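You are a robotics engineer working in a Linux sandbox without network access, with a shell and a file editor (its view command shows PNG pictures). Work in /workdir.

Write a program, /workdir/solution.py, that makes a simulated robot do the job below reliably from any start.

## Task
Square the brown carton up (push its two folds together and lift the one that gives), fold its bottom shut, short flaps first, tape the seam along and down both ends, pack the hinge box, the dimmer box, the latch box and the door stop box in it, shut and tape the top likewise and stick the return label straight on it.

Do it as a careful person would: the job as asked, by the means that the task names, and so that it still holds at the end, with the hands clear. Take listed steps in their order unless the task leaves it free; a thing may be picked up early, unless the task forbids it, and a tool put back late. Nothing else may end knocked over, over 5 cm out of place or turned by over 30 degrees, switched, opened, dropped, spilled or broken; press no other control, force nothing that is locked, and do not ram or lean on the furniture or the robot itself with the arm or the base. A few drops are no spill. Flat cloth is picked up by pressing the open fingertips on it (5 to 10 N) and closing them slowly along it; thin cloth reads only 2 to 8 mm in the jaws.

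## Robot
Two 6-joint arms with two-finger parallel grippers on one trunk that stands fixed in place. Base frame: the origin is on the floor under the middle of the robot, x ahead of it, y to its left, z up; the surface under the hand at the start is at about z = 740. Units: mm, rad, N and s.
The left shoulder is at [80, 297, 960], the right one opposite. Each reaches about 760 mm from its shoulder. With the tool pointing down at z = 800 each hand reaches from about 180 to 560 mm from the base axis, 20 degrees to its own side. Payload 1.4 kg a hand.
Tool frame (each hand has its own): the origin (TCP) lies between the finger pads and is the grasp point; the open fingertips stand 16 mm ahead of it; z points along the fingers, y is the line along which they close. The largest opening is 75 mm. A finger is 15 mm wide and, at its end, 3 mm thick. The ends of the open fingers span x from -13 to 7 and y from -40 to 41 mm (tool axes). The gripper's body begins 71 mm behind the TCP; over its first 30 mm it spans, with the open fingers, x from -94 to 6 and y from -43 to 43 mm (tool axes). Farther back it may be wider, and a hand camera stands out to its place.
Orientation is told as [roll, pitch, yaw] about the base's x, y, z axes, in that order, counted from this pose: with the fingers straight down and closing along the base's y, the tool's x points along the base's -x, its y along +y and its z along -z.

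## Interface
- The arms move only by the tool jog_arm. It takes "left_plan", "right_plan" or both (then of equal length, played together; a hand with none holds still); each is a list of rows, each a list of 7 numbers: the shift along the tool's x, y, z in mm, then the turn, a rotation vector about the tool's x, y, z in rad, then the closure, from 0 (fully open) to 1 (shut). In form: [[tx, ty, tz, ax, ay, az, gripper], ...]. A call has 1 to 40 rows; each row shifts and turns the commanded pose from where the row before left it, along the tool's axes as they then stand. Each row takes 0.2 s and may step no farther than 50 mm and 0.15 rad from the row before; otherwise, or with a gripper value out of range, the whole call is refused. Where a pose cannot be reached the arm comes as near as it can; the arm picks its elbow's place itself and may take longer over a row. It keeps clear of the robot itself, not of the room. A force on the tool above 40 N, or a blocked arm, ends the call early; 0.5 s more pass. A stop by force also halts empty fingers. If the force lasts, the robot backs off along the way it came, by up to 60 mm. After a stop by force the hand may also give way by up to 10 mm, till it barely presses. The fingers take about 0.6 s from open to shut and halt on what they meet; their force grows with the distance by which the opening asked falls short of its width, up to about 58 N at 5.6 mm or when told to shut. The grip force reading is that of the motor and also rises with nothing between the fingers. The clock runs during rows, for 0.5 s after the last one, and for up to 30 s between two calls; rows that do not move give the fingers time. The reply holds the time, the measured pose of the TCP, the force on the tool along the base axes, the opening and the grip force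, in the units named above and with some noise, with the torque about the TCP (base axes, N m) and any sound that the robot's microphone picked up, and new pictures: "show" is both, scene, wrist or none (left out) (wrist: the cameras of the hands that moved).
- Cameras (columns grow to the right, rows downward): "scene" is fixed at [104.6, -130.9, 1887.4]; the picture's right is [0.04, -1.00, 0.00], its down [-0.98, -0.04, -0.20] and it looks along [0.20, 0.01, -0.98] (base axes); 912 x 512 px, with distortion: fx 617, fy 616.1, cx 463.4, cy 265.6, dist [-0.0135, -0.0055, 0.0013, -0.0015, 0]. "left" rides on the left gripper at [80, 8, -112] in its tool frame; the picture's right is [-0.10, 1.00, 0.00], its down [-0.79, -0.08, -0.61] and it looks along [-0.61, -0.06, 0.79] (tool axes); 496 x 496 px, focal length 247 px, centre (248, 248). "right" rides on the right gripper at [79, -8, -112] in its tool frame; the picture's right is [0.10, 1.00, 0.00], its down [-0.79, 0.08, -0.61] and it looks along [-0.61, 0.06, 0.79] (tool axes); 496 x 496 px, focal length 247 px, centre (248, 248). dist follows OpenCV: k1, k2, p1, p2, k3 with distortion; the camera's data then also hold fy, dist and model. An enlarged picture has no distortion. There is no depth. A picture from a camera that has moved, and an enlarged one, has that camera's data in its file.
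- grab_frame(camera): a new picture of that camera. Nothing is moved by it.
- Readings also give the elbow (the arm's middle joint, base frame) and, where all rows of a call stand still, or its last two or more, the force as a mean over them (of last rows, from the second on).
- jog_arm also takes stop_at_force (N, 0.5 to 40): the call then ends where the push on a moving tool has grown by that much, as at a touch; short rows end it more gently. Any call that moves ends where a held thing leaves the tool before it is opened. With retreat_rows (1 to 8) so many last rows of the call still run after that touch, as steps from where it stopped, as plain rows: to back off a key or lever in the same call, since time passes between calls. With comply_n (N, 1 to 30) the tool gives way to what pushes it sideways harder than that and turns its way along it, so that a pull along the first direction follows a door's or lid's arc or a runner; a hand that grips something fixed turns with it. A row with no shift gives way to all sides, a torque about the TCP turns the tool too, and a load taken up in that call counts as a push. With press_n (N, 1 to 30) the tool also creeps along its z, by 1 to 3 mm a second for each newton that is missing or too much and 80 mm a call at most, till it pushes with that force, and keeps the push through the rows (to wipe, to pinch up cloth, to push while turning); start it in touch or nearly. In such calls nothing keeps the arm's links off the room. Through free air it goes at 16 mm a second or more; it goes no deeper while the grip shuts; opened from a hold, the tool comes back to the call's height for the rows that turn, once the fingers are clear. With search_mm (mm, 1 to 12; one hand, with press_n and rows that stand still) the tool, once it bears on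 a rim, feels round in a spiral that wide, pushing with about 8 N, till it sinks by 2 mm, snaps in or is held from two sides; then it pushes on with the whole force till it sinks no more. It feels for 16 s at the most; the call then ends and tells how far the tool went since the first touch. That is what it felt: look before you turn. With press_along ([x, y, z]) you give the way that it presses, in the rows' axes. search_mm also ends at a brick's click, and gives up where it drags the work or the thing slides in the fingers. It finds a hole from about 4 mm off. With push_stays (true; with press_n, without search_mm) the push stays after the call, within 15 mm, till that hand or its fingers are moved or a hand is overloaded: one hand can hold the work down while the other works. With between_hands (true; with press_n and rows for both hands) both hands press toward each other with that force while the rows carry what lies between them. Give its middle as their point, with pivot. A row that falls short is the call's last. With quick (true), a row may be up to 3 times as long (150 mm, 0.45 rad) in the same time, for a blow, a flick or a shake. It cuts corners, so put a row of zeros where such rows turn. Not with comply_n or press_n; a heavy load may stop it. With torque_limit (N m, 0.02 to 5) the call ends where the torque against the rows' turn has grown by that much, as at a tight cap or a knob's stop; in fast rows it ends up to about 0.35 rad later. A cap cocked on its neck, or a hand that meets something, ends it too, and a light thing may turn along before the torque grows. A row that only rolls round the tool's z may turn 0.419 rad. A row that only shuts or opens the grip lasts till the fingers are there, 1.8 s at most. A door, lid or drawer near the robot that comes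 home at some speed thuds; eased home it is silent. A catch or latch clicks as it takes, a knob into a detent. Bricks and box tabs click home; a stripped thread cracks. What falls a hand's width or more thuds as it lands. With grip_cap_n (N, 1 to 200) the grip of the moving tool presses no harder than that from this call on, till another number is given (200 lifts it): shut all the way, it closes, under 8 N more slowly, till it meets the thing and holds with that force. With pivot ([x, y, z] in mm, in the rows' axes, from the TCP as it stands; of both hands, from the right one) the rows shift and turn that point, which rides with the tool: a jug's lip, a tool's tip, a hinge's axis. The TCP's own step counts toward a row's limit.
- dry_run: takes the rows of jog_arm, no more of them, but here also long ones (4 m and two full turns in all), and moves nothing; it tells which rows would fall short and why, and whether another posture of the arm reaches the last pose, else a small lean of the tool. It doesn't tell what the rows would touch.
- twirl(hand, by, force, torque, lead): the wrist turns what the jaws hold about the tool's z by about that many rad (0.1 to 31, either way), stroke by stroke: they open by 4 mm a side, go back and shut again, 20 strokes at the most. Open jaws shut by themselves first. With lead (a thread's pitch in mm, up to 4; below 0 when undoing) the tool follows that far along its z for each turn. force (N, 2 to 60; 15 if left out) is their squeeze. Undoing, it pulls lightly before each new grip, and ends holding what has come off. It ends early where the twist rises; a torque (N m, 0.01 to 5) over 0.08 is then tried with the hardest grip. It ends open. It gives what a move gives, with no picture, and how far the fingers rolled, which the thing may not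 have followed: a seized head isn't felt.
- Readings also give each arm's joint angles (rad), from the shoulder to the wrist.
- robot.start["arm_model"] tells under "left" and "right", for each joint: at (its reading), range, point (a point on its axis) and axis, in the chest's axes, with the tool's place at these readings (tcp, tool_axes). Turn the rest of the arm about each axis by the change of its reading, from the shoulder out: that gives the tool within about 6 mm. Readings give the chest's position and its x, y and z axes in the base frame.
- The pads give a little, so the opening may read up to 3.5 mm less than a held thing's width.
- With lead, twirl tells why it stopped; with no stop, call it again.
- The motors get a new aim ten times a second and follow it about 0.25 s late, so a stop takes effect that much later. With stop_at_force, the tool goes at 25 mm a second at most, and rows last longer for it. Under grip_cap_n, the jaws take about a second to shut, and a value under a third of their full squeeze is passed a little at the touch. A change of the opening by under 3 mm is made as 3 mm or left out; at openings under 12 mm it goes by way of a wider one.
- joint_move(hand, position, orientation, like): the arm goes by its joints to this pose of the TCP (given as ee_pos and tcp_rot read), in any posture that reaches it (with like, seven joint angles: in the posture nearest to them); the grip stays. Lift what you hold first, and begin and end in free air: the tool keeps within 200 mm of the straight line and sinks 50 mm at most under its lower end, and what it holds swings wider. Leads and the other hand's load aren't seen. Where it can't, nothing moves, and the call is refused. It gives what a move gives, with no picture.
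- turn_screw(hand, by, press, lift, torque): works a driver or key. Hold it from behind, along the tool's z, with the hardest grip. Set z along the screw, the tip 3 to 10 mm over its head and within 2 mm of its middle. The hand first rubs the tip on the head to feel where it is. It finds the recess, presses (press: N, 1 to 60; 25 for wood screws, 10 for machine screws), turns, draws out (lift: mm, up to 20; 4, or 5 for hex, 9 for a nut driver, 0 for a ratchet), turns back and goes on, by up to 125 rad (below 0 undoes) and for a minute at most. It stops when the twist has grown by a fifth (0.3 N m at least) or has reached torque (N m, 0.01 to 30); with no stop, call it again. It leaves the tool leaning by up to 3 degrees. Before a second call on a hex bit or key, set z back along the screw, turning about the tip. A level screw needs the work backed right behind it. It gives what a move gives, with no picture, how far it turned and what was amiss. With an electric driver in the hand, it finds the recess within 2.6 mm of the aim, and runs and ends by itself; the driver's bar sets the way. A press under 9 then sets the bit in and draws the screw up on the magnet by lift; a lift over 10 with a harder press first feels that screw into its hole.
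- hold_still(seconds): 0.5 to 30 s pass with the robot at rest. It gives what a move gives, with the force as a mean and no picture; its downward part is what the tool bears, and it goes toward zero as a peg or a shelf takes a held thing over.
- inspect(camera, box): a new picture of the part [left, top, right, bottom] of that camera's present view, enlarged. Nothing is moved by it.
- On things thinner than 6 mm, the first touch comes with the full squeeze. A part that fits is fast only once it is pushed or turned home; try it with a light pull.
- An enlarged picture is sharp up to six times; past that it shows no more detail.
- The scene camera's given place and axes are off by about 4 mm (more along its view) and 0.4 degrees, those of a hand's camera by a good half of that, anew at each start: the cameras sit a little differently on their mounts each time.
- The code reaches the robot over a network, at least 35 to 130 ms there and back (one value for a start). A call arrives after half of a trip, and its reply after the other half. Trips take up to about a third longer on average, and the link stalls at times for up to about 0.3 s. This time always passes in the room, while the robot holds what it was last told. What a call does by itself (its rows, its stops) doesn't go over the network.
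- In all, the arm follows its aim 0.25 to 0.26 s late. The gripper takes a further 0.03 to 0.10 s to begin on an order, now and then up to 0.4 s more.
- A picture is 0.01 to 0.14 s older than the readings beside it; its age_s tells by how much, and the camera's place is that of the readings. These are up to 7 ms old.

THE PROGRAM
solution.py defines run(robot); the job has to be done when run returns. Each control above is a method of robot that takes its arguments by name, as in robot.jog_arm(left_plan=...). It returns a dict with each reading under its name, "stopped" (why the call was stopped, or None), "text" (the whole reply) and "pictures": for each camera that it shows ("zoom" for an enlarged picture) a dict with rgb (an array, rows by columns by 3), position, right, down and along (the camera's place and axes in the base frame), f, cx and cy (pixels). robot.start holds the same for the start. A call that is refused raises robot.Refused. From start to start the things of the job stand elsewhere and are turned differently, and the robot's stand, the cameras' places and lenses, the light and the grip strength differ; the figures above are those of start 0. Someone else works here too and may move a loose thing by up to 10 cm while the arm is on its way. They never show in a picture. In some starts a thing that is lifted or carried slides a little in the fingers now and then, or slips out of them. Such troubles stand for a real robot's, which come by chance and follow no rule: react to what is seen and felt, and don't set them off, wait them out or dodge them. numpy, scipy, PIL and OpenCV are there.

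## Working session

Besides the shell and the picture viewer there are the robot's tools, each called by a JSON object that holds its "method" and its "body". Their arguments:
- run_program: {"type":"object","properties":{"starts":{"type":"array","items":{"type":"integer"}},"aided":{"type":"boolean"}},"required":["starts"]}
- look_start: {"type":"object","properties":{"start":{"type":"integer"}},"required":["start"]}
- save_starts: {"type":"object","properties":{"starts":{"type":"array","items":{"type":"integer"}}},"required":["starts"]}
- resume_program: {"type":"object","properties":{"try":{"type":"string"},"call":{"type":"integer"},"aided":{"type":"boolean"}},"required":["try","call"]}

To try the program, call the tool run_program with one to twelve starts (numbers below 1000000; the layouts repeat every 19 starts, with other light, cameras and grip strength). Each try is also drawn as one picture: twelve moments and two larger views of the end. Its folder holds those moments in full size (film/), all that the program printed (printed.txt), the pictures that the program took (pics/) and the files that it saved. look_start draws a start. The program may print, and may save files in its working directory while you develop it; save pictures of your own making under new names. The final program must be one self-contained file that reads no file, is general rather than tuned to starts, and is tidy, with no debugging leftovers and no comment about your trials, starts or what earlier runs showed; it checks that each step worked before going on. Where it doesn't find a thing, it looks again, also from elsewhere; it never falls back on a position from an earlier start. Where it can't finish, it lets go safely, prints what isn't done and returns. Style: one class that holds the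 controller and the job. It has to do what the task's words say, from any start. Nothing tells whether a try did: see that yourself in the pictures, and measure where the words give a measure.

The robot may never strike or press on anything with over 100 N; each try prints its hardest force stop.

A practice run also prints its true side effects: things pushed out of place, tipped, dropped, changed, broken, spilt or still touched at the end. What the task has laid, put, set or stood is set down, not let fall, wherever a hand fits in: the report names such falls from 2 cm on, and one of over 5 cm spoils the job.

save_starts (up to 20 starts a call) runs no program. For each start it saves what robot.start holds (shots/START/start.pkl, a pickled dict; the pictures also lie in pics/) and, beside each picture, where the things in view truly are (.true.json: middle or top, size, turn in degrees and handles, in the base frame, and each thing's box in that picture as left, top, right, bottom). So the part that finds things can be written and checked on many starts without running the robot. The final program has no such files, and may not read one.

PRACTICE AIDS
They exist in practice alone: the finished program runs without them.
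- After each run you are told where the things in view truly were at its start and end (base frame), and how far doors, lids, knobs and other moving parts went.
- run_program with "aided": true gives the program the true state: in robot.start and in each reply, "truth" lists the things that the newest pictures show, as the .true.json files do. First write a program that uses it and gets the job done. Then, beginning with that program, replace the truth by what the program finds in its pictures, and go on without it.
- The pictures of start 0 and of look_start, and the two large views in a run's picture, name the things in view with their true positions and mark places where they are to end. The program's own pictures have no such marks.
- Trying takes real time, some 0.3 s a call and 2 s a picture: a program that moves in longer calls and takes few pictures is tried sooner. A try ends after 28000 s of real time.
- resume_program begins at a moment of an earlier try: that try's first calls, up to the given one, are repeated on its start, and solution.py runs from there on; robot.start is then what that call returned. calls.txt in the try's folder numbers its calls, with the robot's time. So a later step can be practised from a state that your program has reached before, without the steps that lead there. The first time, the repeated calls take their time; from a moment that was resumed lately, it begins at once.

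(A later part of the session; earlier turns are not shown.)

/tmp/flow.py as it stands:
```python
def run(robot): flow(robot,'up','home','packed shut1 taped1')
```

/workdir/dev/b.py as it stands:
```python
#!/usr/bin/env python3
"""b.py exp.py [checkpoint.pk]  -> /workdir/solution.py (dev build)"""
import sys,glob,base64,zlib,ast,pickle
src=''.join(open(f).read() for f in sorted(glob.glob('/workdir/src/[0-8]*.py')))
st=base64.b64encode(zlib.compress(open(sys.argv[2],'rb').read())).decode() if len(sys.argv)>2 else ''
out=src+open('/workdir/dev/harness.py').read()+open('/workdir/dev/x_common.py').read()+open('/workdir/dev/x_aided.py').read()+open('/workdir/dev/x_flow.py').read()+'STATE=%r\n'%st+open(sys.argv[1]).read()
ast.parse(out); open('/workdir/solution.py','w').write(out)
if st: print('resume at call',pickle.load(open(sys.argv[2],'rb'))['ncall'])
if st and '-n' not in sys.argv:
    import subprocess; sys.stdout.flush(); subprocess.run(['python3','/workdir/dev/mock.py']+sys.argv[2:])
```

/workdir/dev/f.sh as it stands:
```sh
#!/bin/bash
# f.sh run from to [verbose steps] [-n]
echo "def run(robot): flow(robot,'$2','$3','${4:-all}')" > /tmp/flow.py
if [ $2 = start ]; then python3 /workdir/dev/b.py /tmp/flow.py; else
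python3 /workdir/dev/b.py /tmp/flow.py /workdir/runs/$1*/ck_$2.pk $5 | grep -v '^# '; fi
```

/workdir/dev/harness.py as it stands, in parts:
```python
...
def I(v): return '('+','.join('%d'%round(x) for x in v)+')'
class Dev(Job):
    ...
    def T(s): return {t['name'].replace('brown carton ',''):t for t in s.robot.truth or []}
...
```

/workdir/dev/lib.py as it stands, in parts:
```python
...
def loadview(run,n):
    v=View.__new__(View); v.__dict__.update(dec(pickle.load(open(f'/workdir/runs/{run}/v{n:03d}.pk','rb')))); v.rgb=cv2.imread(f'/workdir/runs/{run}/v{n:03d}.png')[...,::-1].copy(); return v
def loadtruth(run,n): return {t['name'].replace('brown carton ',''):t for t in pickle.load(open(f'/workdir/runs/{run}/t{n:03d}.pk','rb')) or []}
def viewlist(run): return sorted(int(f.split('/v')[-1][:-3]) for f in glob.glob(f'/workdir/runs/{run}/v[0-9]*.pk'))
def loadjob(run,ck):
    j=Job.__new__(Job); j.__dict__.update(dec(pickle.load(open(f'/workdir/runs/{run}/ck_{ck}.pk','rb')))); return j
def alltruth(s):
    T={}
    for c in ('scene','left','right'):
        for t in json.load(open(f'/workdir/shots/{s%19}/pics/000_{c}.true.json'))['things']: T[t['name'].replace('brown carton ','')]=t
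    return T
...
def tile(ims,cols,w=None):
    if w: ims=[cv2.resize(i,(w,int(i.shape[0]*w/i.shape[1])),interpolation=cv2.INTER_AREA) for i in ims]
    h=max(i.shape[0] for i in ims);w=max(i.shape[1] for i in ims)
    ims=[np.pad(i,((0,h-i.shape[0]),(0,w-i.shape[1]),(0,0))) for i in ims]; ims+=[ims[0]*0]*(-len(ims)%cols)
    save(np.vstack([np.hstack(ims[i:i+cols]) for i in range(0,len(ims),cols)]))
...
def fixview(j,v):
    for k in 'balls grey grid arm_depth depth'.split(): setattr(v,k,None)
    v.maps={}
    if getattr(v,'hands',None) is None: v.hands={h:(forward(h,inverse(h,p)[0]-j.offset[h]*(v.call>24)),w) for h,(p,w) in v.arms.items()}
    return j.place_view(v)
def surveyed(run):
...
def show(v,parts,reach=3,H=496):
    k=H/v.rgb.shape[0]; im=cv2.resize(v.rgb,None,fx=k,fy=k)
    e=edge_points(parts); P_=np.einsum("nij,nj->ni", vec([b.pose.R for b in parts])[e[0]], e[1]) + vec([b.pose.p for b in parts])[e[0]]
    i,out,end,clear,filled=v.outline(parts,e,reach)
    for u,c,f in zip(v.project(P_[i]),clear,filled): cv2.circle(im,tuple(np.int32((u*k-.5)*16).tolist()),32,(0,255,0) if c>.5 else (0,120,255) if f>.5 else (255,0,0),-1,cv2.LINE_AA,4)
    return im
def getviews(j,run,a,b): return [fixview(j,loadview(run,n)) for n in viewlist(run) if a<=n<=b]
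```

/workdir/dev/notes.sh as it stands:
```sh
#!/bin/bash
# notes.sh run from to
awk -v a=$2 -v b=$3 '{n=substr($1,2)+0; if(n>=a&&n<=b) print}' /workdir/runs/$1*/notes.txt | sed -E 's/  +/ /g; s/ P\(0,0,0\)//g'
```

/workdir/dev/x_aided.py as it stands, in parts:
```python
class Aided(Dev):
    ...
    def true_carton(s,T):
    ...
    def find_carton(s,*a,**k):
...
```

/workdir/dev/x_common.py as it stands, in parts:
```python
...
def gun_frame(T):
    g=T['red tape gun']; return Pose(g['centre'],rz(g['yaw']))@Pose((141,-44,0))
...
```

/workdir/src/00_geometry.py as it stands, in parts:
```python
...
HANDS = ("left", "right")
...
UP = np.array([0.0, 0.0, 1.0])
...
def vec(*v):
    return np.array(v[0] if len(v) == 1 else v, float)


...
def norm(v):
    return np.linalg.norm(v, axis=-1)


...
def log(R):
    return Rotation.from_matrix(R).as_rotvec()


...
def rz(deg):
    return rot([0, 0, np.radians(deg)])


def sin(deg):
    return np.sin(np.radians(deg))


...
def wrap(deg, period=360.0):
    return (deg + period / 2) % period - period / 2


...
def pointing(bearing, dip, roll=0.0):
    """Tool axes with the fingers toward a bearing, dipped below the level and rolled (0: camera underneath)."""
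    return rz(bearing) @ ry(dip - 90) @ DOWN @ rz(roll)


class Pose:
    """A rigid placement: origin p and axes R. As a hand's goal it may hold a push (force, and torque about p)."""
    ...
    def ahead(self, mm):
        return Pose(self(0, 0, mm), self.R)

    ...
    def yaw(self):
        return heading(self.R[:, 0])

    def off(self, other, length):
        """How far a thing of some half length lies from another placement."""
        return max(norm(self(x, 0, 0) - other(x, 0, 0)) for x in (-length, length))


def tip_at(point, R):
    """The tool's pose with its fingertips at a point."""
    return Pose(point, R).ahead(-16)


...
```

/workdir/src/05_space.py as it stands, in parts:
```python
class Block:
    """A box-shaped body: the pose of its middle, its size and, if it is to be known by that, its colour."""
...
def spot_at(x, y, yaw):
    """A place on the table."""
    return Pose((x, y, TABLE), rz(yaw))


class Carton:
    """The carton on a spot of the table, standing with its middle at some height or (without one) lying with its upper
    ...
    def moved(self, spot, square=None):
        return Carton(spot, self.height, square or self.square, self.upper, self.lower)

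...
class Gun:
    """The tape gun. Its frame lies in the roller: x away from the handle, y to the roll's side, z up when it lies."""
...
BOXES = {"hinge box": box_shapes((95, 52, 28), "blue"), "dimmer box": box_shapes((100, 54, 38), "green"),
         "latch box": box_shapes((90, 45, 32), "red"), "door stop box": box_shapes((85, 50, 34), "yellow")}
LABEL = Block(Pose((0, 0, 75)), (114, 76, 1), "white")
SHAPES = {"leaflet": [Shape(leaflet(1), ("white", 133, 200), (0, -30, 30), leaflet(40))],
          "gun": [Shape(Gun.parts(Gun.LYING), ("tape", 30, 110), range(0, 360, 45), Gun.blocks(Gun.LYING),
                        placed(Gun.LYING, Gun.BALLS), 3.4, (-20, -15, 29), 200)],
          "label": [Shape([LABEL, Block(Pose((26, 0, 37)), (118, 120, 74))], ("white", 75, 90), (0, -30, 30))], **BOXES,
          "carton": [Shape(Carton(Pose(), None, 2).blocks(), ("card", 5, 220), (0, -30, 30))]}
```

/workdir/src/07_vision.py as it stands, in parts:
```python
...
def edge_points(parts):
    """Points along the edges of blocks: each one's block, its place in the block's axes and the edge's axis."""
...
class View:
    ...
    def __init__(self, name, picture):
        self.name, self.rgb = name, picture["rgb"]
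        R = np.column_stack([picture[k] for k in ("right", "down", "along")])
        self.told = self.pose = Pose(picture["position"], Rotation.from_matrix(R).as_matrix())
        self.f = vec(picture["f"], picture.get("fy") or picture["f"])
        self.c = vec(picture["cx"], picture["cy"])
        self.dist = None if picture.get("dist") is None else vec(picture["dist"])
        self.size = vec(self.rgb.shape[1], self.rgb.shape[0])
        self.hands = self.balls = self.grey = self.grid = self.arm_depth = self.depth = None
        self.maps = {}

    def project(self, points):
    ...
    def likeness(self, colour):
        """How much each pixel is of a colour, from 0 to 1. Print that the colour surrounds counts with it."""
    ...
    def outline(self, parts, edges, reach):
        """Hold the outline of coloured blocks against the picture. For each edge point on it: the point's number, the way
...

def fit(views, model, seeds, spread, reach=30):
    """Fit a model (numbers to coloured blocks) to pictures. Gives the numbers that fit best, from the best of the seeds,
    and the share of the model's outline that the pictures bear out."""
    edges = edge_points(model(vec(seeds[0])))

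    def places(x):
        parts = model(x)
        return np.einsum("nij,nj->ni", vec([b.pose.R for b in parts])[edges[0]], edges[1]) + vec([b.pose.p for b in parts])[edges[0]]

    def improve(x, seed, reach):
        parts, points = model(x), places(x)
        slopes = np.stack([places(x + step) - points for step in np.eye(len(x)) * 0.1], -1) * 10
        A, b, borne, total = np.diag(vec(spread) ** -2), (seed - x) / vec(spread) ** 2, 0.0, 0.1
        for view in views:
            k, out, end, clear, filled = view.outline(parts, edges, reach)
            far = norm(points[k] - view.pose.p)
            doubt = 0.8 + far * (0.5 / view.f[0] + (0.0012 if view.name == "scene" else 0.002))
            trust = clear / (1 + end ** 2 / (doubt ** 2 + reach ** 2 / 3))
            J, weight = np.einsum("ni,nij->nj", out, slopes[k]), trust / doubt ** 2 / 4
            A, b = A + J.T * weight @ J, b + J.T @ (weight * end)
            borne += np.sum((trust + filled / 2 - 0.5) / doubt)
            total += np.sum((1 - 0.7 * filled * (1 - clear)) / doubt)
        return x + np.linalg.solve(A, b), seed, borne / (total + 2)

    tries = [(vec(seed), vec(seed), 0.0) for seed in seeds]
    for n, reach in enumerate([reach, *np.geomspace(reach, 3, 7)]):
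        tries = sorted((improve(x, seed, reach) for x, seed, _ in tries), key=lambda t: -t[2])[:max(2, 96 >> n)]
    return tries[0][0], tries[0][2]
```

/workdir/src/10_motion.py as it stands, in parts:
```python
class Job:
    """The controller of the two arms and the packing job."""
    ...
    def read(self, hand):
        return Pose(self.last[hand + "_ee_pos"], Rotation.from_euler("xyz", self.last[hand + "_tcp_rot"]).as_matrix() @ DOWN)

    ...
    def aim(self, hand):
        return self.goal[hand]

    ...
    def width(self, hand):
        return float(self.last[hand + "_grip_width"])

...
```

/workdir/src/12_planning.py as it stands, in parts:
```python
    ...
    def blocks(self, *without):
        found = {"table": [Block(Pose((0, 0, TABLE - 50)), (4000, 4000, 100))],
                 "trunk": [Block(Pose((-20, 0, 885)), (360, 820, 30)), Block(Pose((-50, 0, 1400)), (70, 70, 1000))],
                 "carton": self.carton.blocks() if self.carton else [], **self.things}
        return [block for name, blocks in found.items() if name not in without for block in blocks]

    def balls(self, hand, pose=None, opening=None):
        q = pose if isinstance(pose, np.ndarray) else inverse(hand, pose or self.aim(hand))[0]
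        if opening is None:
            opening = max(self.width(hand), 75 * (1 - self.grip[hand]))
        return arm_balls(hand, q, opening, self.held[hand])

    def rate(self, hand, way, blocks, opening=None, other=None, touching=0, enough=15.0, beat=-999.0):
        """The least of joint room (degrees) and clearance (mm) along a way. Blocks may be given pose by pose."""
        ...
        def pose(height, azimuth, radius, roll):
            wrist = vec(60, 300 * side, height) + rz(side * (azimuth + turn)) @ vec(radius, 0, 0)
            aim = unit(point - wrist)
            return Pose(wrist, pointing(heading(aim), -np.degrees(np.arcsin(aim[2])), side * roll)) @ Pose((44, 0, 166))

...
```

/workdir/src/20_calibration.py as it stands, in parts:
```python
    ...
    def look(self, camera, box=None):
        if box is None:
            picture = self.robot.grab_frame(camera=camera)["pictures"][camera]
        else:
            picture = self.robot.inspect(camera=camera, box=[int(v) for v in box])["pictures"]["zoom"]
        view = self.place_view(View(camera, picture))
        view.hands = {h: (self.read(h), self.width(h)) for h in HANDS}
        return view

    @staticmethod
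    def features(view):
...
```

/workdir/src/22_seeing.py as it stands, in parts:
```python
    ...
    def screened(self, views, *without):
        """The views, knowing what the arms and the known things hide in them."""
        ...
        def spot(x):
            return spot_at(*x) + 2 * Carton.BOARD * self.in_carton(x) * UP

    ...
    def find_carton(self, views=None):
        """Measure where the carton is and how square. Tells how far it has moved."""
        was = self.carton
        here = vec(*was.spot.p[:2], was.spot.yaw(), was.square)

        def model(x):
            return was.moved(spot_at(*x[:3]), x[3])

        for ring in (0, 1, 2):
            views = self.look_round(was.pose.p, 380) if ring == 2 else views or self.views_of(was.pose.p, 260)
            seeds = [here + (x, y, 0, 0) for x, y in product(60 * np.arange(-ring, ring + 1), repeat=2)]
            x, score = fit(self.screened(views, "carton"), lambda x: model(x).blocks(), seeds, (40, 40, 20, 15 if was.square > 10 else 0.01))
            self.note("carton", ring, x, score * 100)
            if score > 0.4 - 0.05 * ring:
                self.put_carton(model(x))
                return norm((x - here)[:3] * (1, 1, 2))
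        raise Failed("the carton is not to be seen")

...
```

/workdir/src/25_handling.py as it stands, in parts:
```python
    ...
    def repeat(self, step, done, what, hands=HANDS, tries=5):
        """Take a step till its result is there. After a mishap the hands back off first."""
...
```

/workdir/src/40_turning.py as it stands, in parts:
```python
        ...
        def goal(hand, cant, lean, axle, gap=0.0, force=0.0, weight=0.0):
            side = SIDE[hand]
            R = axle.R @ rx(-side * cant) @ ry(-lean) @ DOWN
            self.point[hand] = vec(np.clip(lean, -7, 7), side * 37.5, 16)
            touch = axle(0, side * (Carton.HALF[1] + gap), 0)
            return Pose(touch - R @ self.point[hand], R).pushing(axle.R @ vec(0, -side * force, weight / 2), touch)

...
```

View /tmp/m.png

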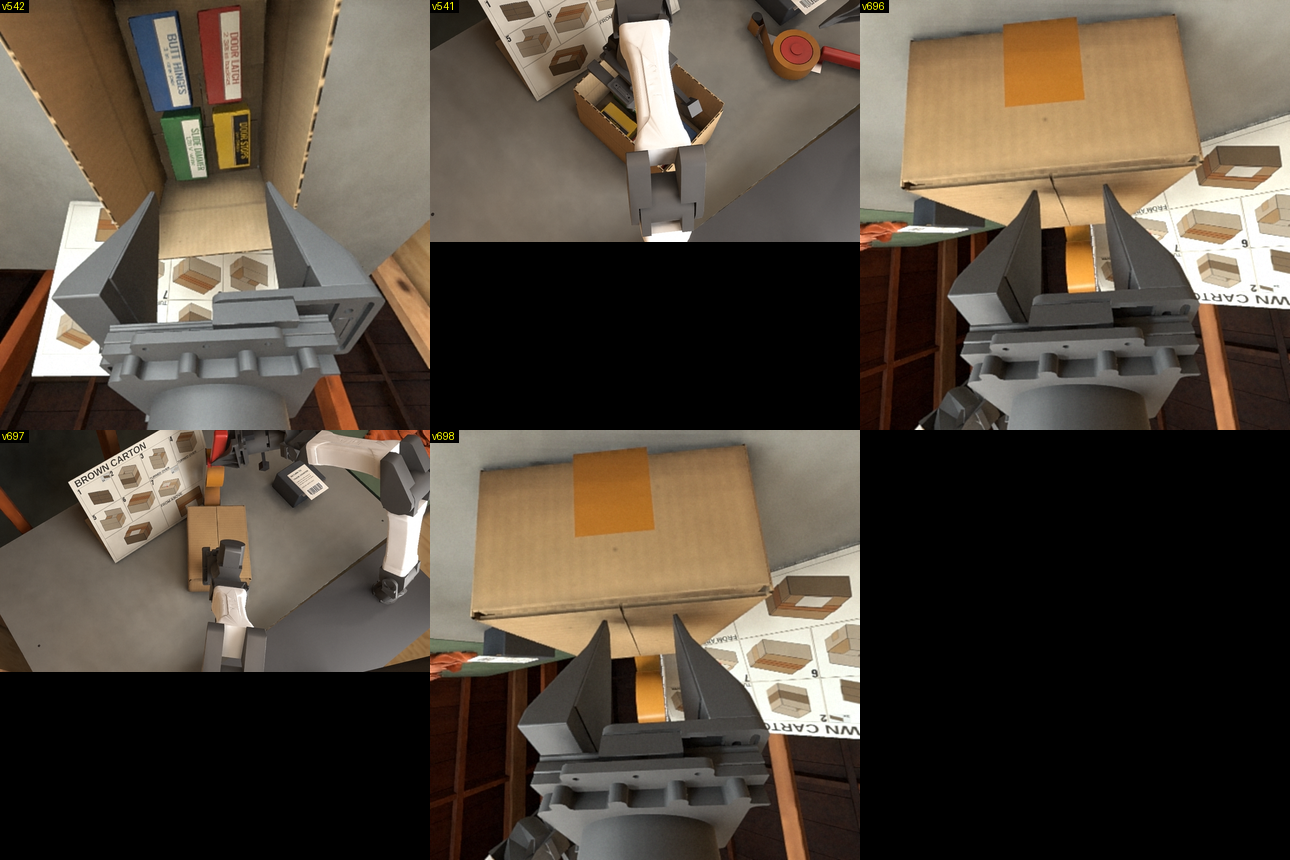

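```bash
cd /workdir && ls runs/069_start8/ck_c6*; cat > /tmp/t5.py <<'E'
exec(open('/workdir/dev/lib.py').read())
run='069_start8'; j=loadjob(run,'c693'); V=j.screened(getviews(j,run,694,696),'carton'); was=j.carton
here=vec(*was.spot.p[:2], was.spot.yaw(), was.square); model=lambda x:was.moved(spot_at(*x[:3]),x[3])
x,sc=fit(V,lambda x:model(x).blocks(),[here],(40,40,20,15)); print(here,x,sc,[v.name for v in V])
tile([show(v,model(x).blocks()) for v in V]+[np.uint8(np.dstack([cv2.resize(v.likeness('card'),(496,496))]*3)*255) for v in V],len(V),500)
E
python3 /tmp/t5.py
```

```text
runs/069_start8/ck_c692.pkTraceback (most recent call last):
  File "/tmp/t5.py", line 2, in <module>
    run='069_start8'; j=loadjob(run,'c693'); V=j.screened(getviews(j,run,694,696),'carton'); was=j.carton
                        ~~~~~~~^^^^^^^^^^^^
  File "<string>", line 8, in loadjob
FileNotFoundError: [Errno 2] No such file or directory: '/workdir/runs/069_start8/ck_c693.pk'
```

```bash
cd /workdir && sed -i "s/c693/c692/; s/694,696/693,694/" /tmp/t5.py; python3 /tmp/t5.py; dev/notes.sh 069 690 699 | cut -c1-60
```

```text
[455. -20.  57.  90.] [444.3 -19.6  56.2  88.9] 0.29313061914739674 ['scene', 'left']
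#692 held [-0. -1. -0.2 -0.9 -1.2 0.4] 56.0 |l e(-2,7,-4) P(
#694 carton 0 [444.3 -19.6 56.2 88.9] 29.3 |l e(-2,7,-4) P(0
#694 carton 1 [444.3 -19.7 56.2 88.9] 29.4 |l e(-2,7,-4) P(0
#698 carton 2 [400.2 4.2 53.2 62.9] 37.9 |l e(-2,7,-4) P(0,0
#699 roll -149.5 6 [ 1.6 -189.8 11.2] |l e(-2,7,-3) P(0,0,-1
```

View /tmp/m.png

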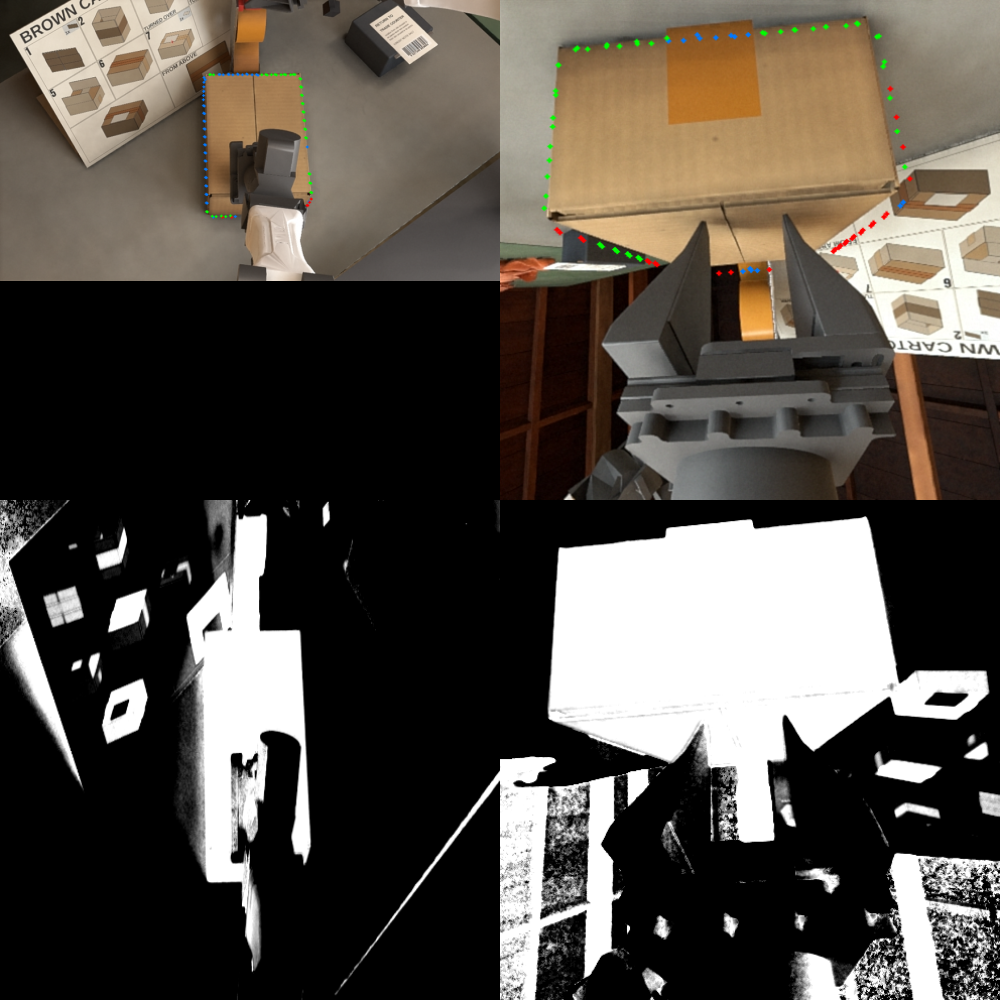

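```bash
cd /workdir && cat > dev/reg_carton.py <<'E'
"""regression of find_carton on saved checkpoints: reg_carton.py runs..."""
exec(open('/workdir/dev/lib.py').read()); exec(open('/workdir/dev/x_aided.py').read())
for r in sys.argv[1:]:
  for f in sorted(glob.glob(f'/workdir/runs/{r}_*/ck_c[0-9]*.pk')):
    run=f.split('/')[-2]; j=loadjob(run,f.split('ck_')[-1][:-3]); j.__class__=Aided; L=viewlist(run); n=j.ncall
    if not hasattr(j,'carried'): j.carried={h:None for h in HANDS}
    j.shape={k:SHAPES[k][0] for k in j.shape}
    ids=[]; step=1 if n+1 in L else -1; k=n+(step>0); names=set()
    while k in L and loadview(run,k).name not in names: ids.append(k); names.add(loadview(run,k).name); k+=step
    if not ids: continue
    V=getviews(j,run,min(ids),max(ids)); T={}
    for k in ids: T.update(loadtruth(run,k))
    notes=[]; j.note=lambda *a:notes.append(a); j.look_round=lambda *a:V; t=time.time()
    try: Job.find_carton(j,V); ok=''
    except Failed: ok='FAIL'
    e=j.carton; c,bad=j.true_carton(T); d=e.spot.p-c.spot.p
    print(r,n,''.join(v.name[0] for v in V),'sc',[round(a[-1]) for a in notes],'err',I([*d[:2],wrap(e.spot.yaw()-c.spot.yaw()),e.square-c.square]),ok,'%.1fs'%(time.time()-t))
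E
python3 dev/reg_carton.py 062 063 069 > /tmp/a.txt
python3 - <<'E'
p='/workdir/src/07_vision.py'; s=open(p).read()
a=s.index('def fit(')
s=s[:a]+'''def fit(views, model, seeds, spread, reach=30):
    """Fit a model (numbers to coloured blocks) to pictures, each of which may be a little off. Gives the numbers that fit
    best, from the best of the seeds, and the share of the model's outline that the pictures bear out."""
    edges, count = edge_points(model(vec(seeds[0]))), len(spread)

    def places(x):
        parts = model(x)
        return np.einsum("nij,nj->ni", vec([b.pose.R for b in parts])[edges[0]], edges[1]) + vec([b.pose.p for b in parts])[edges[0]]

    def improve(x, seed, reach):
        parts, points = model(x[:count]), places(x[:count])
        slopes = np.stack([places(x[:count] + step) - points for step in np.eye(count) * 0.1], -1) * 10
        A, b, borne, total = np.diag(spread ** -2), (seed - x) / spread ** 2, 0.0, 0.1
        for n, view in enumerate(views):
            own = np.r_[:count, count + 3 * n + np.arange(3)]
            k, out, end, clear, filled = view.outline([Block(p.pose + x[own[-3:]], p.size, p.colour) for p in parts], edges, reach)
            far = norm(points[k] - view.pose.p)
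            doubt = 0.8 + far * (0.5 / view.f[0] + (0.0012 if view.name == "scene" else 0.002))
            trust = clear / (1 + end ** 2 / (doubt ** 2 + reach ** 2 / 3))
            J, weight = np.c_[np.einsum("ni,nij->nj", out, slopes[k]), out], trust / doubt ** 2 / 4
            A[np.ix_(own, own)] += J.T * weight @ J
            b[own] += J.T @ (weight * end)
            borne += np.sum((trust + filled / 2 - 0.5) / doubt)
            total += np.sum((1 - 0.7 * filled * (1 - clear)) / doubt)
        return x + np.linalg.solve(A, b), seed, borne / (total + 2)

    spread = np.r_[spread, np.repeat([view.strain + norm(view.pose.p - places(vec(seeds[0])).mean(0)) / 350 for view in views], 3)]
    tries = [(np.r_[seed, np.zeros(3 * len(views))],) * 3 for seed in seeds]
    for n, reach in enumerate([reach, *np.geomspace(reach, 3, 7)]):
        tries = sorted((improve(x, seed, reach) for x, seed, _ in tries), key=lambda t: -t[2])[:max(2, 96 >> n)]
    return tries[0][0][:count], tries[0][2]


'''
s=s.replace("        self.maps = {}\n","        self.maps, self.strain = {}, 0.5\n")
open(p,'w').write(s)
p='/workdir/src/20_calibration.py'; s=open(p).read()
s=s.replace("""        view.hands = {h: (self.read(h), self.width(h)) for h in HANDS}
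""","""        view.hands = {h: (self.read(h), self.width(h)) for h in HANDS}
        if camera != "scene":
            view.strain += norm(self.aim(camera).push[:3]) / 5
"""); open(p,'w').write(s)
p='/workdir/dev/lib.py'; s=open(p).read()
s=s.replace("    v.maps={}\n","    v.maps={}\n    if not hasattr(v,'strain'): v.strain=.5+(norm(j.goal[v.name].push[:3])/5 if v.name!='scene' else 0)\n"); open(p,'w').write(s)
E
python3 dev/reg_carton.py 062 063 069 > /tmp/b.txt; paste /tmp/a.txt <(cut -d' ' -f4- /tmp/b.txt)
```

```text
062 25 slr sc [61] err (-2,2,0,0)  0.5s	sc [77] err (-6,2,0,0)  0.3s
062 59 slr sc [66] err (-2,3,0,0)  0.3s	sc [75] err (-2,2,0,0)  0.3s
062 89 slr sc [55] err (0,3,0,-1)  0.3s	sc [58] err (0,3,0,-1)  0.3s
062 179 sl sc [41] err (-2,4,0,-2)  0.2s	sc [69] err (-3,3,-1,1)  0.2s
063 179 sl sc [41] err (-2,4,0,-2)  0.2s	sc [68] err (-3,4,-1,1)  0.2s
063 289 slr sc [70] err (-1,4,0,1)  0.2s	sc [71] err (-1,4,0,1)  0.3s
063 339 slr sc [69] err (-1,4,0,0)  0.2s	sc [73] err (-1,4,0,0)  0.2s
063 352 slr sc [63] err (0,4,0,0)  0.2s	sc [65] err (0,4,0,0)  0.2s
069 355 slr sc [64] err (0,4,0,0)  0.2s	sc [66] err (0,4,0,0)  0.2s
069 390 slr sc [68] err (2,4,0,0)  0.2s	sc [70] err (2,4,0,0)  0.2s
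069 425 slr sc [67] err (2,4,0,0)  0.2s	sc [69] err (2,4,0,0)  0.3s
069 438 slr sc [53] err (1,2,1,-1)  0.2s	sc [61] err (1,0,0,0)  0.3s
069 476 slr sc [55] err (1,2,1,0)  0.2s	sc [63] err (1,1,0,0)  0.3s
069 507 slr sc [53] err (-1,3,0,1)  0.2s	sc [62] err (-1,3,0,1)  0.3s
069 543 slr sc [52] err (1,1,1,0)  0.2s	sc [56] err (1,0,0,-1)  0.3s
069 553 slr sc [59] err (1,4,0,0)  0.2s	sc [63] err (1,4,0,0)  0.3s
069 692 sl sc [29, 29, 29] err (5,6,1,0) FAIL 1.6s	sc [74] err (-4,3,-1,0)  0.2s
```

```bash
cd /workdir && sed -i 's|.mean(0)) / 350 for view|.mean(0)) / 280 for view|' src/07_vision.py && python3 - <<'E'
p='/workdir/src/22_seeing.py'; s=open(p).read()
s=s.replace("(40, 40, 20, 15 if was.square > 10 else 0.01))","(40, 40, 20, loose))").replace("""        def model(x):
            return was.moved""","""        loose = 15 if was.square > 10 and max(*was.upper, *was.lower) < 70 else 0.2

        def model(x):
            return was.moved""").replace("was.square)\n\n        loose","was.square)\n        loose").replace("if score > 0.4 - 0.05 * ring:","if score > 0.42:")
open(p,'w').write(s)
E
tail -12 runs/069_start8/calls.txt | cut -c1-80 | head -4; dev/f.sh 069 shut1 home "taped1"
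```

```text
687 822.4 s jog_arm
688 822.4 s inspect
689 822.5 s inspect
690 822.6 s grab_frame
resume at call 688
mock: 105 s
```

```bash
cd /workdir && grep -E '^#(68[5-9]|690) ' runs/069_start8/log.txt | cut -c1-70; grep -E '^68[3-8] ' runs/069_start8/calls.txt
cat > dev/call.sh <<'E'
#!/bin/bash
# call.sh run mycall -> the number in calls.txt
f=$(ls -d /workdir/runs/$1_*); a=$(tail -1 $f/log.txt | cut -d' ' -f1 | tr -d '#'); b=$(tail -1 $f/calls.txt | cut -d' ' -f1); echo "calls.txt number: $(( $2 + b - a ))"
E
chmod +x dev/call.sh; dev/call.sh 069 688
```

```text
#685 jog_arm {'right_plan': 4} | time: 809.6 left_ee_pos: [364.8, 41.3
#686 jog_arm {'right_plan': 5} | time: 811.2 left_ee_pos: [364.8, 41.3
#687 jog_arm {'right_plan': 7, 'grip_cap_n': 200} | time: 813.5 left_e
#688 jog_arm {'right_plan': 7} | time: 815.5 left_ee_pos: [364.7, 41.3
#689 jog_arm {'right_plan': 29} | time: 822.4 left_ee_pos: [364.7, 41.
#690 inspect {'camera': 'scene', 'box': [420, 0, 626, 170]} | 3.00 tim
683 809.6 s jog_arm
684 811.2 s jog_arm
685 813.5 s jog_arm
686 815.5 s jog_arm
687 822.4 s jog_arm
688 822.4 s inspect
calls.txt number: 686
```

{"method": "resume_program", "body": {"try": "069_start8", "call": 686, "aided": true}}

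```text
start 8: the program crashed; ended at 805 s after 1 calls; force stops 1, the hardest at 51 N; side effects: returns dimmer was dropped, not set down; dimmer box was let fall 24 cm into its place; picture: runs/070_start8/film.png
truly, at the start (base frame, mm): brown carton middle [353.0, 120.0, 742.0], turned -89.0 degrees; hinge box middle [352.0, 436.0, 754.0], turned -103.0 degrees; brown carton inside top [308.0, 119.0, 828.0], turned -89.0 degrees; dimmer box middle [543.0, 418.0, 759.0], turned -9.0 degrees; latch box middle [405.0, 316.0, 756.0], turned 115.0 degrees; door stop box middle [550.0, 297.0, 757.0], turned -1.0 degrees; return label middle [464.0, -403.0, 815.0], turned -89.0 degrees; brown carton back bottom flap middle [262.0, -52.0, 752.0], turned to 0.0 degrees (shut 90.0, open 0.0); brown carton back wall middle [356.0, -50.0, 752.0], turned to 178.0 degrees (shut 90.0, open 0.0); brown carton front bottom flap middle [259.0, 118.0, 742.0], turned to 0.0 degrees (shut 90.0, open 0.0); brown carton left bottom flap middle [262.0, 153.0, 749.0], turned to 0.0 degrees (shut 90.0, open 0.0); brown carton back top flap middle [450.0, -48.0, 752.0], turned to 0.0 degrees (shut 90.0, open 0.0); brown carton left wall middle [352.0, 155.0, 749.0], turned to 2.0 degrees (shut 90.0, open 0.0); brown carton front top flap middle [447.0, 122.0, 742.0], turned to 0.0 degrees (shut 90.0, open 0.0); brown carton left top flap middle [442.0, 157.0, 749.0], turned to 0.0 degrees (shut 90.0, open 0.0); red tape gun middle [379.0, -271.0, 769.0], turned 3.0 degrees
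truly, at the end (base frame, mm): brown carton middle [560.0, -254.0, 792.0], turned -156.0 degrees; hinge box middle [490.0, -230.0, 761.0], turned 26.0 degrees; dimmer box middle [602.0, -191.0, 766.0], turned 25.0 degrees; latch box middle [462.0, -164.0, 763.0], turned 24.0 degrees; door stop box middle [538.0, -111.0, 764.0], turned 33.0 degrees; return label middle [464.0, -403.0, 815.0], turned -89.0 degrees; brown carton back wall middle [484.0, -97.0, 792.0], turned to 91.7 degrees (shut 90.0, open 0.0); leaflet middle [747.0, 48.0, 873.0], turned -80.0 degrees; brown carton back top flap middle [483.0, -96.0, 886.0], turned to -2.5 degrees (shut 90.0, open 0.0); brown carton left wall middle [633.0, -125.0, 792.0], turned to 88.3 degrees (shut 90.0, open 0.0); brown carton left top flap middle [632.0, -126.0, 882.0], turned to 1.0 degrees (shut 90.0, open 0.0); brown carton front bottom flap middle [542.0, -214.0, 742.0], turned to 90.0 degrees (shut 90.0, open 0.0); brown carton right bottom flap middle [450.0, -207.0, 745.0], turned to 89.7 degrees (shut 90.0, open 0.0); brown carton right wall middle [411.0, -225.0, 792.0], turned to 88.3 degrees (shut 90.0, open 0.0); brown carton right top flap middle [411.0, -226.0, 882.0], turned to -0.0 degrees (shut 90.0, open 0.0); brown carton front top flap middle [561.0, -255.0, 886.0], turned to -2.7 degrees (shut 90.0, open 0.0)
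truly, parts that move: brown carton back bottom flap turns from 90 (shut) to 0 (open) degrees: 0 at the start, 0 to 90.1 on the way, 90 at the end; brown carton back wall turns from 90 (shut) to 0 (open) degrees: 178 at the start, 91.7 to 178 on the way, 91.7 at the end; brown carton front bottom flap turns from 90 (shut) to 0 (open) degrees: 0 at the start, 0 to 90.1 on the way, 90 at the end; brown carton left bottom flap turns from 90 (shut) to 0 (open) degrees: 0 at the start, 0 to 89.9 on the way, 89.7 at the end; brown carton back top flap turns from 90 (shut) to 0 (open) degrees: 0 at the start, -26 to 13.2 on the way, -2.5 at the end; brown carton left wall turns from 90 (shut) to 0 (open) degrees: 2 at the start, 2 to 88.3 on the way, 88.3 at the end; brown carton front top flap turns from 90 (shut) to 0 (open) degrees: 0 at the start, -2.8 to 0 on the way, -2.7 at the end; brown carton left top flap turns from 90 (shut) to 0 (open) degrees: 0 at the start, -0.7 to 1 on the way, 1 at the end
  [689] SHORT , approached as far as the arm can: row 12 (row 12: the arm would meet the other arm; short by 6.0 mm and 0.035 rad)
right joints allow a tu
Traceback (most recent call last):
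  File "solution.py", line 2030, in run
    def run(robot): flow(robot,'shut1','home','taped1')
                    ~~~~^^^^^^^^^^^^^^^^^^^^^^^^^^^^^^^
  File "solution.py", line 2027, in flow
    s.verbose=verbose=='all' or k in verbose.split(); STEPS[k](s); s.check(k)
                                                      ~~~~~~~~^^^
  File "solution.py", line 2018, in tape
    def tape(s): s.tape(); s.move_gun(s.rest,Gun.BACKHAND); look(s)
                 ~~~~~~^^
  File "solution.py", line 1610, in tape
    self.travel("right", gun(-wall - 24, 20, 5))
    ~~~~~~~~~~~^^^^^^^^^^^^^^^^^^^^^^^^^^^^^^^^^
  File "solution.py", line 798, in travel
    raise Failed("the %s arm met something on its way" % hand)
<run_path>.Failed: the right arm met something on its way
```

```bash
cd /workdir; for r in runs/0[4-7]*; do echo "$(basename $r) $(stat -c %y $r/film.png | cut -c12-19) $(tail -1 $r/calls.txt | cut -c1-16)"; done | tail -32 | paste - - ; ls -la --time-style=full-iso solution.py | cut -c30-
```

```text
040_start8 00:00:00 176 193.3 s jog_	041_start8 00:00:00 177 206.7 s jog_
042_start8 00:00:00 188 210.3 s insp	043_start8 00:00:00 188 211.2 s insp
044_start8 00:00:00 203 215.6 s insp	045_start8 00:00:00 194 216.7 s insp
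046_start8 00:00:00 194 214.4 s insp	047_start8 00:00:00 200 225.8 s insp
048_start8 00:00:00 155 187.3 s jog_	049_start8 00:00:00 202 223.9 s insp
050_start8 00:00:00 231 264.3 s grab	051_start8 00:00:00 248 279.5 s insp
052_start8 00:00:00 247 277.8 s insp	053_start8 00:00:00 249 279.7 s insp
054_start8 00:00:00 260 287.5 s grab	055_start8 00:00:00 280 307.4 s insp
056_start8 00:00:00 275 305.8 s insp	057_start8 00:00:00 279 315.9 s grab
058_start8 00:00:00 49 46.4 s grab_f	059_start8 00:00:00 85 96.9 s jog_ar
060_start8 00:00:00 249 275.3 s jog_	061_start8 00:00:00 340 366.3 s insp
062_start8 00:00:00 209 295.9 s insp	063_start8 00:00:00 355 454.0 s insp
064_start8 00:00:00 386 494.2 s insp	065_start8 00:00:00 623 773.6 s jog_
066_start8 00:00:00 449 572.3 s jog_	067_start8 00:00:00 366 469.1 s jog_
068_start8 00:00:00 646 730.0 s insp	069_start8 00:00:00 698 828.3 s insp
070_start8 00:00:00 687 804.9 s jog_	
90 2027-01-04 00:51:50.052503405 +0000 solution.py
```

```bash
cd /workdir && ls runs/*/ck_cal.pk | tr '\n' ' '; cat > /tmp/t6.py <<'E'
exec(open('/workdir/dev/lib.py').read())
for s in range(19):
    T=alltruth(s); print(s,[k for k in ('leaflet','label feeder','return label','red tape gun','brown carton','inside',*BOXES) if k not in T])
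print(T.keys())
E
python3 /tmp/t6.py; cat dev/e18.py | head -20; cat dev/ft.py
```

```text
runs/006_start18/ck_cal.pk runs/006_start2/ck_cal.pk runs/006_start8/ck_cal.pk runs/062_start8/ck_cal.pk 0 ['leaflet', 'label feeder']
1 ['leaflet', 'label feeder']
2 ['leaflet', 'label feeder', 'brown carton']
3 ['leaflet', 'label feeder']
4 ['leaflet', 'label feeder', 'red tape gun', 'brown carton']
5 ['leaflet', 'label feeder', 'brown carton']
6 ['leaflet']
7 ['leaflet', 'label feeder', 'red tape gun']
8 ['leaflet', 'label feeder']
9 ['leaflet', 'label feeder', 'red tape gun']
10 ['leaflet']
11 ['leaflet', 'label feeder']
12 ['leaflet', 'label feeder', 'red tape gun', 'brown carton']
13 ['leaflet', 'label feeder', 'red tape gun']
14 ['leaflet', 'label feeder', 'red tape gun']
15 ['leaflet', 'label feeder']
16 ['leaflet', 'label feeder', 'brown carton']
17 ['leaflet', 'label feeder']
18 ['label feeder', 'red tape gun']
dict_keys(['brown carton', 'hinge box', 'inside', 'dimmer box', 'latch box', 'door stop box', 'return label', 'back top flap', 'front top flap', 'left top flap', 'back wall', 'left wall', 'leaflet', 'back bottom flap', 'front bottom flap', 'left bottom flap'])
def look(s):
    for h in HANDS: s.watch(h,s.carton.pose.p)
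    s.find_carton()
def shut(s):
    look(s); s.take_ends(s.fold_spot); s.tuck('left',0); s.tuck('right',1)
    for h in HANDS: s.let_go(h,62,110)
    look(s); s.check('short%d'%s.flipped); s.fold_sides(s.tape_spot); s.check('shut%d'%s.flipped)
    s.take_gun(Gun.BACKHAND); s.tape(); s.lay_gun(s.rest); look(s); s.check('taped%d'%s.flipped)
def run(robot):
    s=Aided(robot); s.verbose=1; s.find_all(); s.plan_spots(); P(*[I([*p.p[:2],p.yaw()]) for p in (s.fold_spot,s.tape_spot,s.pack_spot)])
    s.square_up(); look(s); s.check('sq')
    s.rest=s.gun_rest(); s.take_gun(Gun.FOREHAND); s.lay_gun(s.rest); s.verbose=1
    s.stand_up(Pose(s.fold_spot.p,s.carton.spot.R),Carton.ON_FLAPS); s.check('stand')
    shut(s)
    s.topple(s.pack_spot@Pose((35,0,0))); s.flipped=True; look(s); s.check('lying')
    s.stand_up(s.pack_spot,Carton.ON_BOTTOM); look(s); s.check('up')
exec(open('/workdir/dev/lib.py').read())
run,h,yaw=sys.argv[1],sys.argv[2],float(sys.argv[3]); a,b=map(int,sys.argv[4:6])
for l in open(f'/workdir/runs/{run}/k.txt'):
    n,hh,qs,qr,F,T=json.loads(l)
    if hh==h and a<=n<=b:
        J=jacobian(h,vec(qr)); tau=STIFFNESS*(vec(qs)-vec(qr)); w=np.linalg.solve(J.T,tau); p=forward(h,vec(qr)); C=rz(-yaw)
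        f3=np.linalg.lstsq(J[:3].T/vec(1,1,1,.2,.2,.2)[:,None],tau/vec(1,1,1,.2,.2,.2),rcond=None)[0]
        P(n,'defl F',C@w[:3],'T',C@w[3:]*100,'tcpF',C@f3,'read',-C@vec(F),-C@vec(T)*100,'dq',np.degrees(vec(qs)-vec(qr)))
```

```bash
cd /workdir && cat > /tmp/t7.py <<'E'
exec(open('/workdir/dev/lib.py').read())
j=loadjob('063_start8','up'); j.offset={h:np.zeros(6) for h in HANDS}; j.things={'leaflet':j.things['leaflet']}
for sp in [(455,-20,57),(425,40,57),(470,60,63),(425,5,22),(425,5,-10)]:
    j.carton=Carton(spot_at(*sp),Carton.ON_BOTTOM,90,[90]*4,[90]*4); bl=j.blocks(); print(sp)
    for d,x in product((90,-90),(-42,42)):
        top=j.carton.pose@Pose((x,0,Carton.HALF[2]),rz(d)); o=[]
        for b in (-45,-30,-15,0,15,30,45):
            best=-99
            for dip,roll in product((20,26,32),(90,-90)):
                g=Pose((-52,0,0),pointing(b,dip,roll)); laid=top@Pose((0,0,33*sin(dip)))@g
                r=j.rate('right',[laid,laid+70*UP],bl,24,touching=45,enough=10)
                if r>best:
                    other=j.balls('right',laid,24)
                    r=min(r,max(j.rate('left',[tip_at(top(30,0,3),pointing(bb,dd,rr))],j.blocks('carton'),0,other,enough=10) for bb in (-20,-50,-80,-110) for dd in (45,60,75) for rr in (0,90,-90)))
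                best=max(best,r)
            o.append(round(best))
        print('  ',d,x,o)
j.carton=None
for s in range(18):
    T=alltruth(s); t=T['return label']; spot=spot_at(*t['centre'][:2],t['yaw']+90); j.things={}
    if 'red tape gun' in T: j.things['gun']=Gun.blocks(gun_frame(T))
    L=spot@LABEL.pose; bl=j.blocks()+SHAPES['label'][0].blocks(spot)[1:]
    print(s,I([*spot.p[:2],spot.yaw()]),'gun' in j.things,[round(max(j.rate('right',[(L@g).ahead(-35),L@g,L@(g+(-25,0,70))],bl,24,touching=45,enough=10) for dip,roll in product((20,26,32),(90,-90)) for g in [Pose((-52,0,0),pointing(b,dip,roll))])) for b in (-45,-30,-15,0,15,30,45)])
E
python3 /tmp/t7.py
```

```text
(455, -20, 57)
   90 -42 [6, -20, -42, -50, -84, -99, -99]
   90 42 [-18, -29, -64, -99, -99, -99, -99]
   -90 -42 [-49, -21, -15, 6, 6, 6, 6]
   -90 42 [-90, -48, -31, -19, 6, 6, 6]
(425, 40, 57)
   90 -42 [6, -15, -23, -45, -72, -99, -99]
   90 42 [0, -48, -49, -99, -99, -99, -99]
   -90 -42 [-51, -46, -20, -5, 6, 6, 6]
   -90 42 [-99, -89, -43, -34, 0, 6, 6]
(470, 60, 63)
   90 -42 [-27, -29, -62, -99, -99, -99, -99]
   90 42 [-46, -62, -99, -99, -99, -99, -99]
   -90 -42 [-63, -39, -21, 6, 6, 6, 6]
   -90 42 [-99, -99, -49, -60, 0, 6, 6]
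(425, 5, 22)
   90 -42 [6, 6, 6, 6, -17, -27, -50]
   90 42 [6, 6, 6, -31, -32, -55, -95]
   -90 -42 [-99, -93, -64, -47, -26, -21, 6]
   -90 42 [-99, -99, -99, -90, -43, -36, 0]
(425, 5, -10)
   90 -42 [6, 6, 6, 6, 6, 6, -4]
   90 42 [6, 6, 6, 6, 6, -4, -21]
   -90 -42 [-99, -99, -99, -99, -99, -68, -39]
   -90 42 [-99, -99, -99, -99, -99, -94, -45]
0 (315,-545,23) True [6, 10, 10, 10, 2, -6, -17]
1 (436,-440,12) True [4, 9, 10, 10, 10, 10, 1]
2 (524,-342,13) True [10, 10, 10, 10, 10, 10, 1]
3 (547,-432,-1) True [10, 10, 10, 10, 10, 10, 1]
4 (631,-307,5) False [4, 10, 10, 10, 10, 10, 1]
5 (531,-358,-11) True [1, 10, 10, 10, 10, 10, 1]
6 (459,-424,20) True [9, 10, 10, 10, 10, 10, 1]
7 (494,-426,-6) False [5, 10, 10, 10, 10, 10, 1]
8 (464,-403,1) True [6, 10, 9, 10, 10, 10, 1]
9 (523,-398,17) False [10, 10, 10, 10, 10, 10, 1]
10 (558,-428,-11) True [1, 10, 10, 10, 10, 10, 1]
11 (434,-428,-20) True [1, 10, 10, 3, 10, 10, 1]
12 (547,-427,10) False [10, 10, 10, 10, 10, 10, 1]
13 (563,-457,4) False [10, 10, 10, 10, 10, 10, 1]
14 (380,-447,19) False [-5, 10, 9, -2, 10, 10, 1]
15 (604,-381,0) True [7, 10, 10, 10, 10, 10, 1]
16 (325,-447,-25) True [-22, -22, -25, -30, -21, -22, -22]
17 (535,-480,0) True [10, 10, 10, 10, 10, 10, 1]
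```

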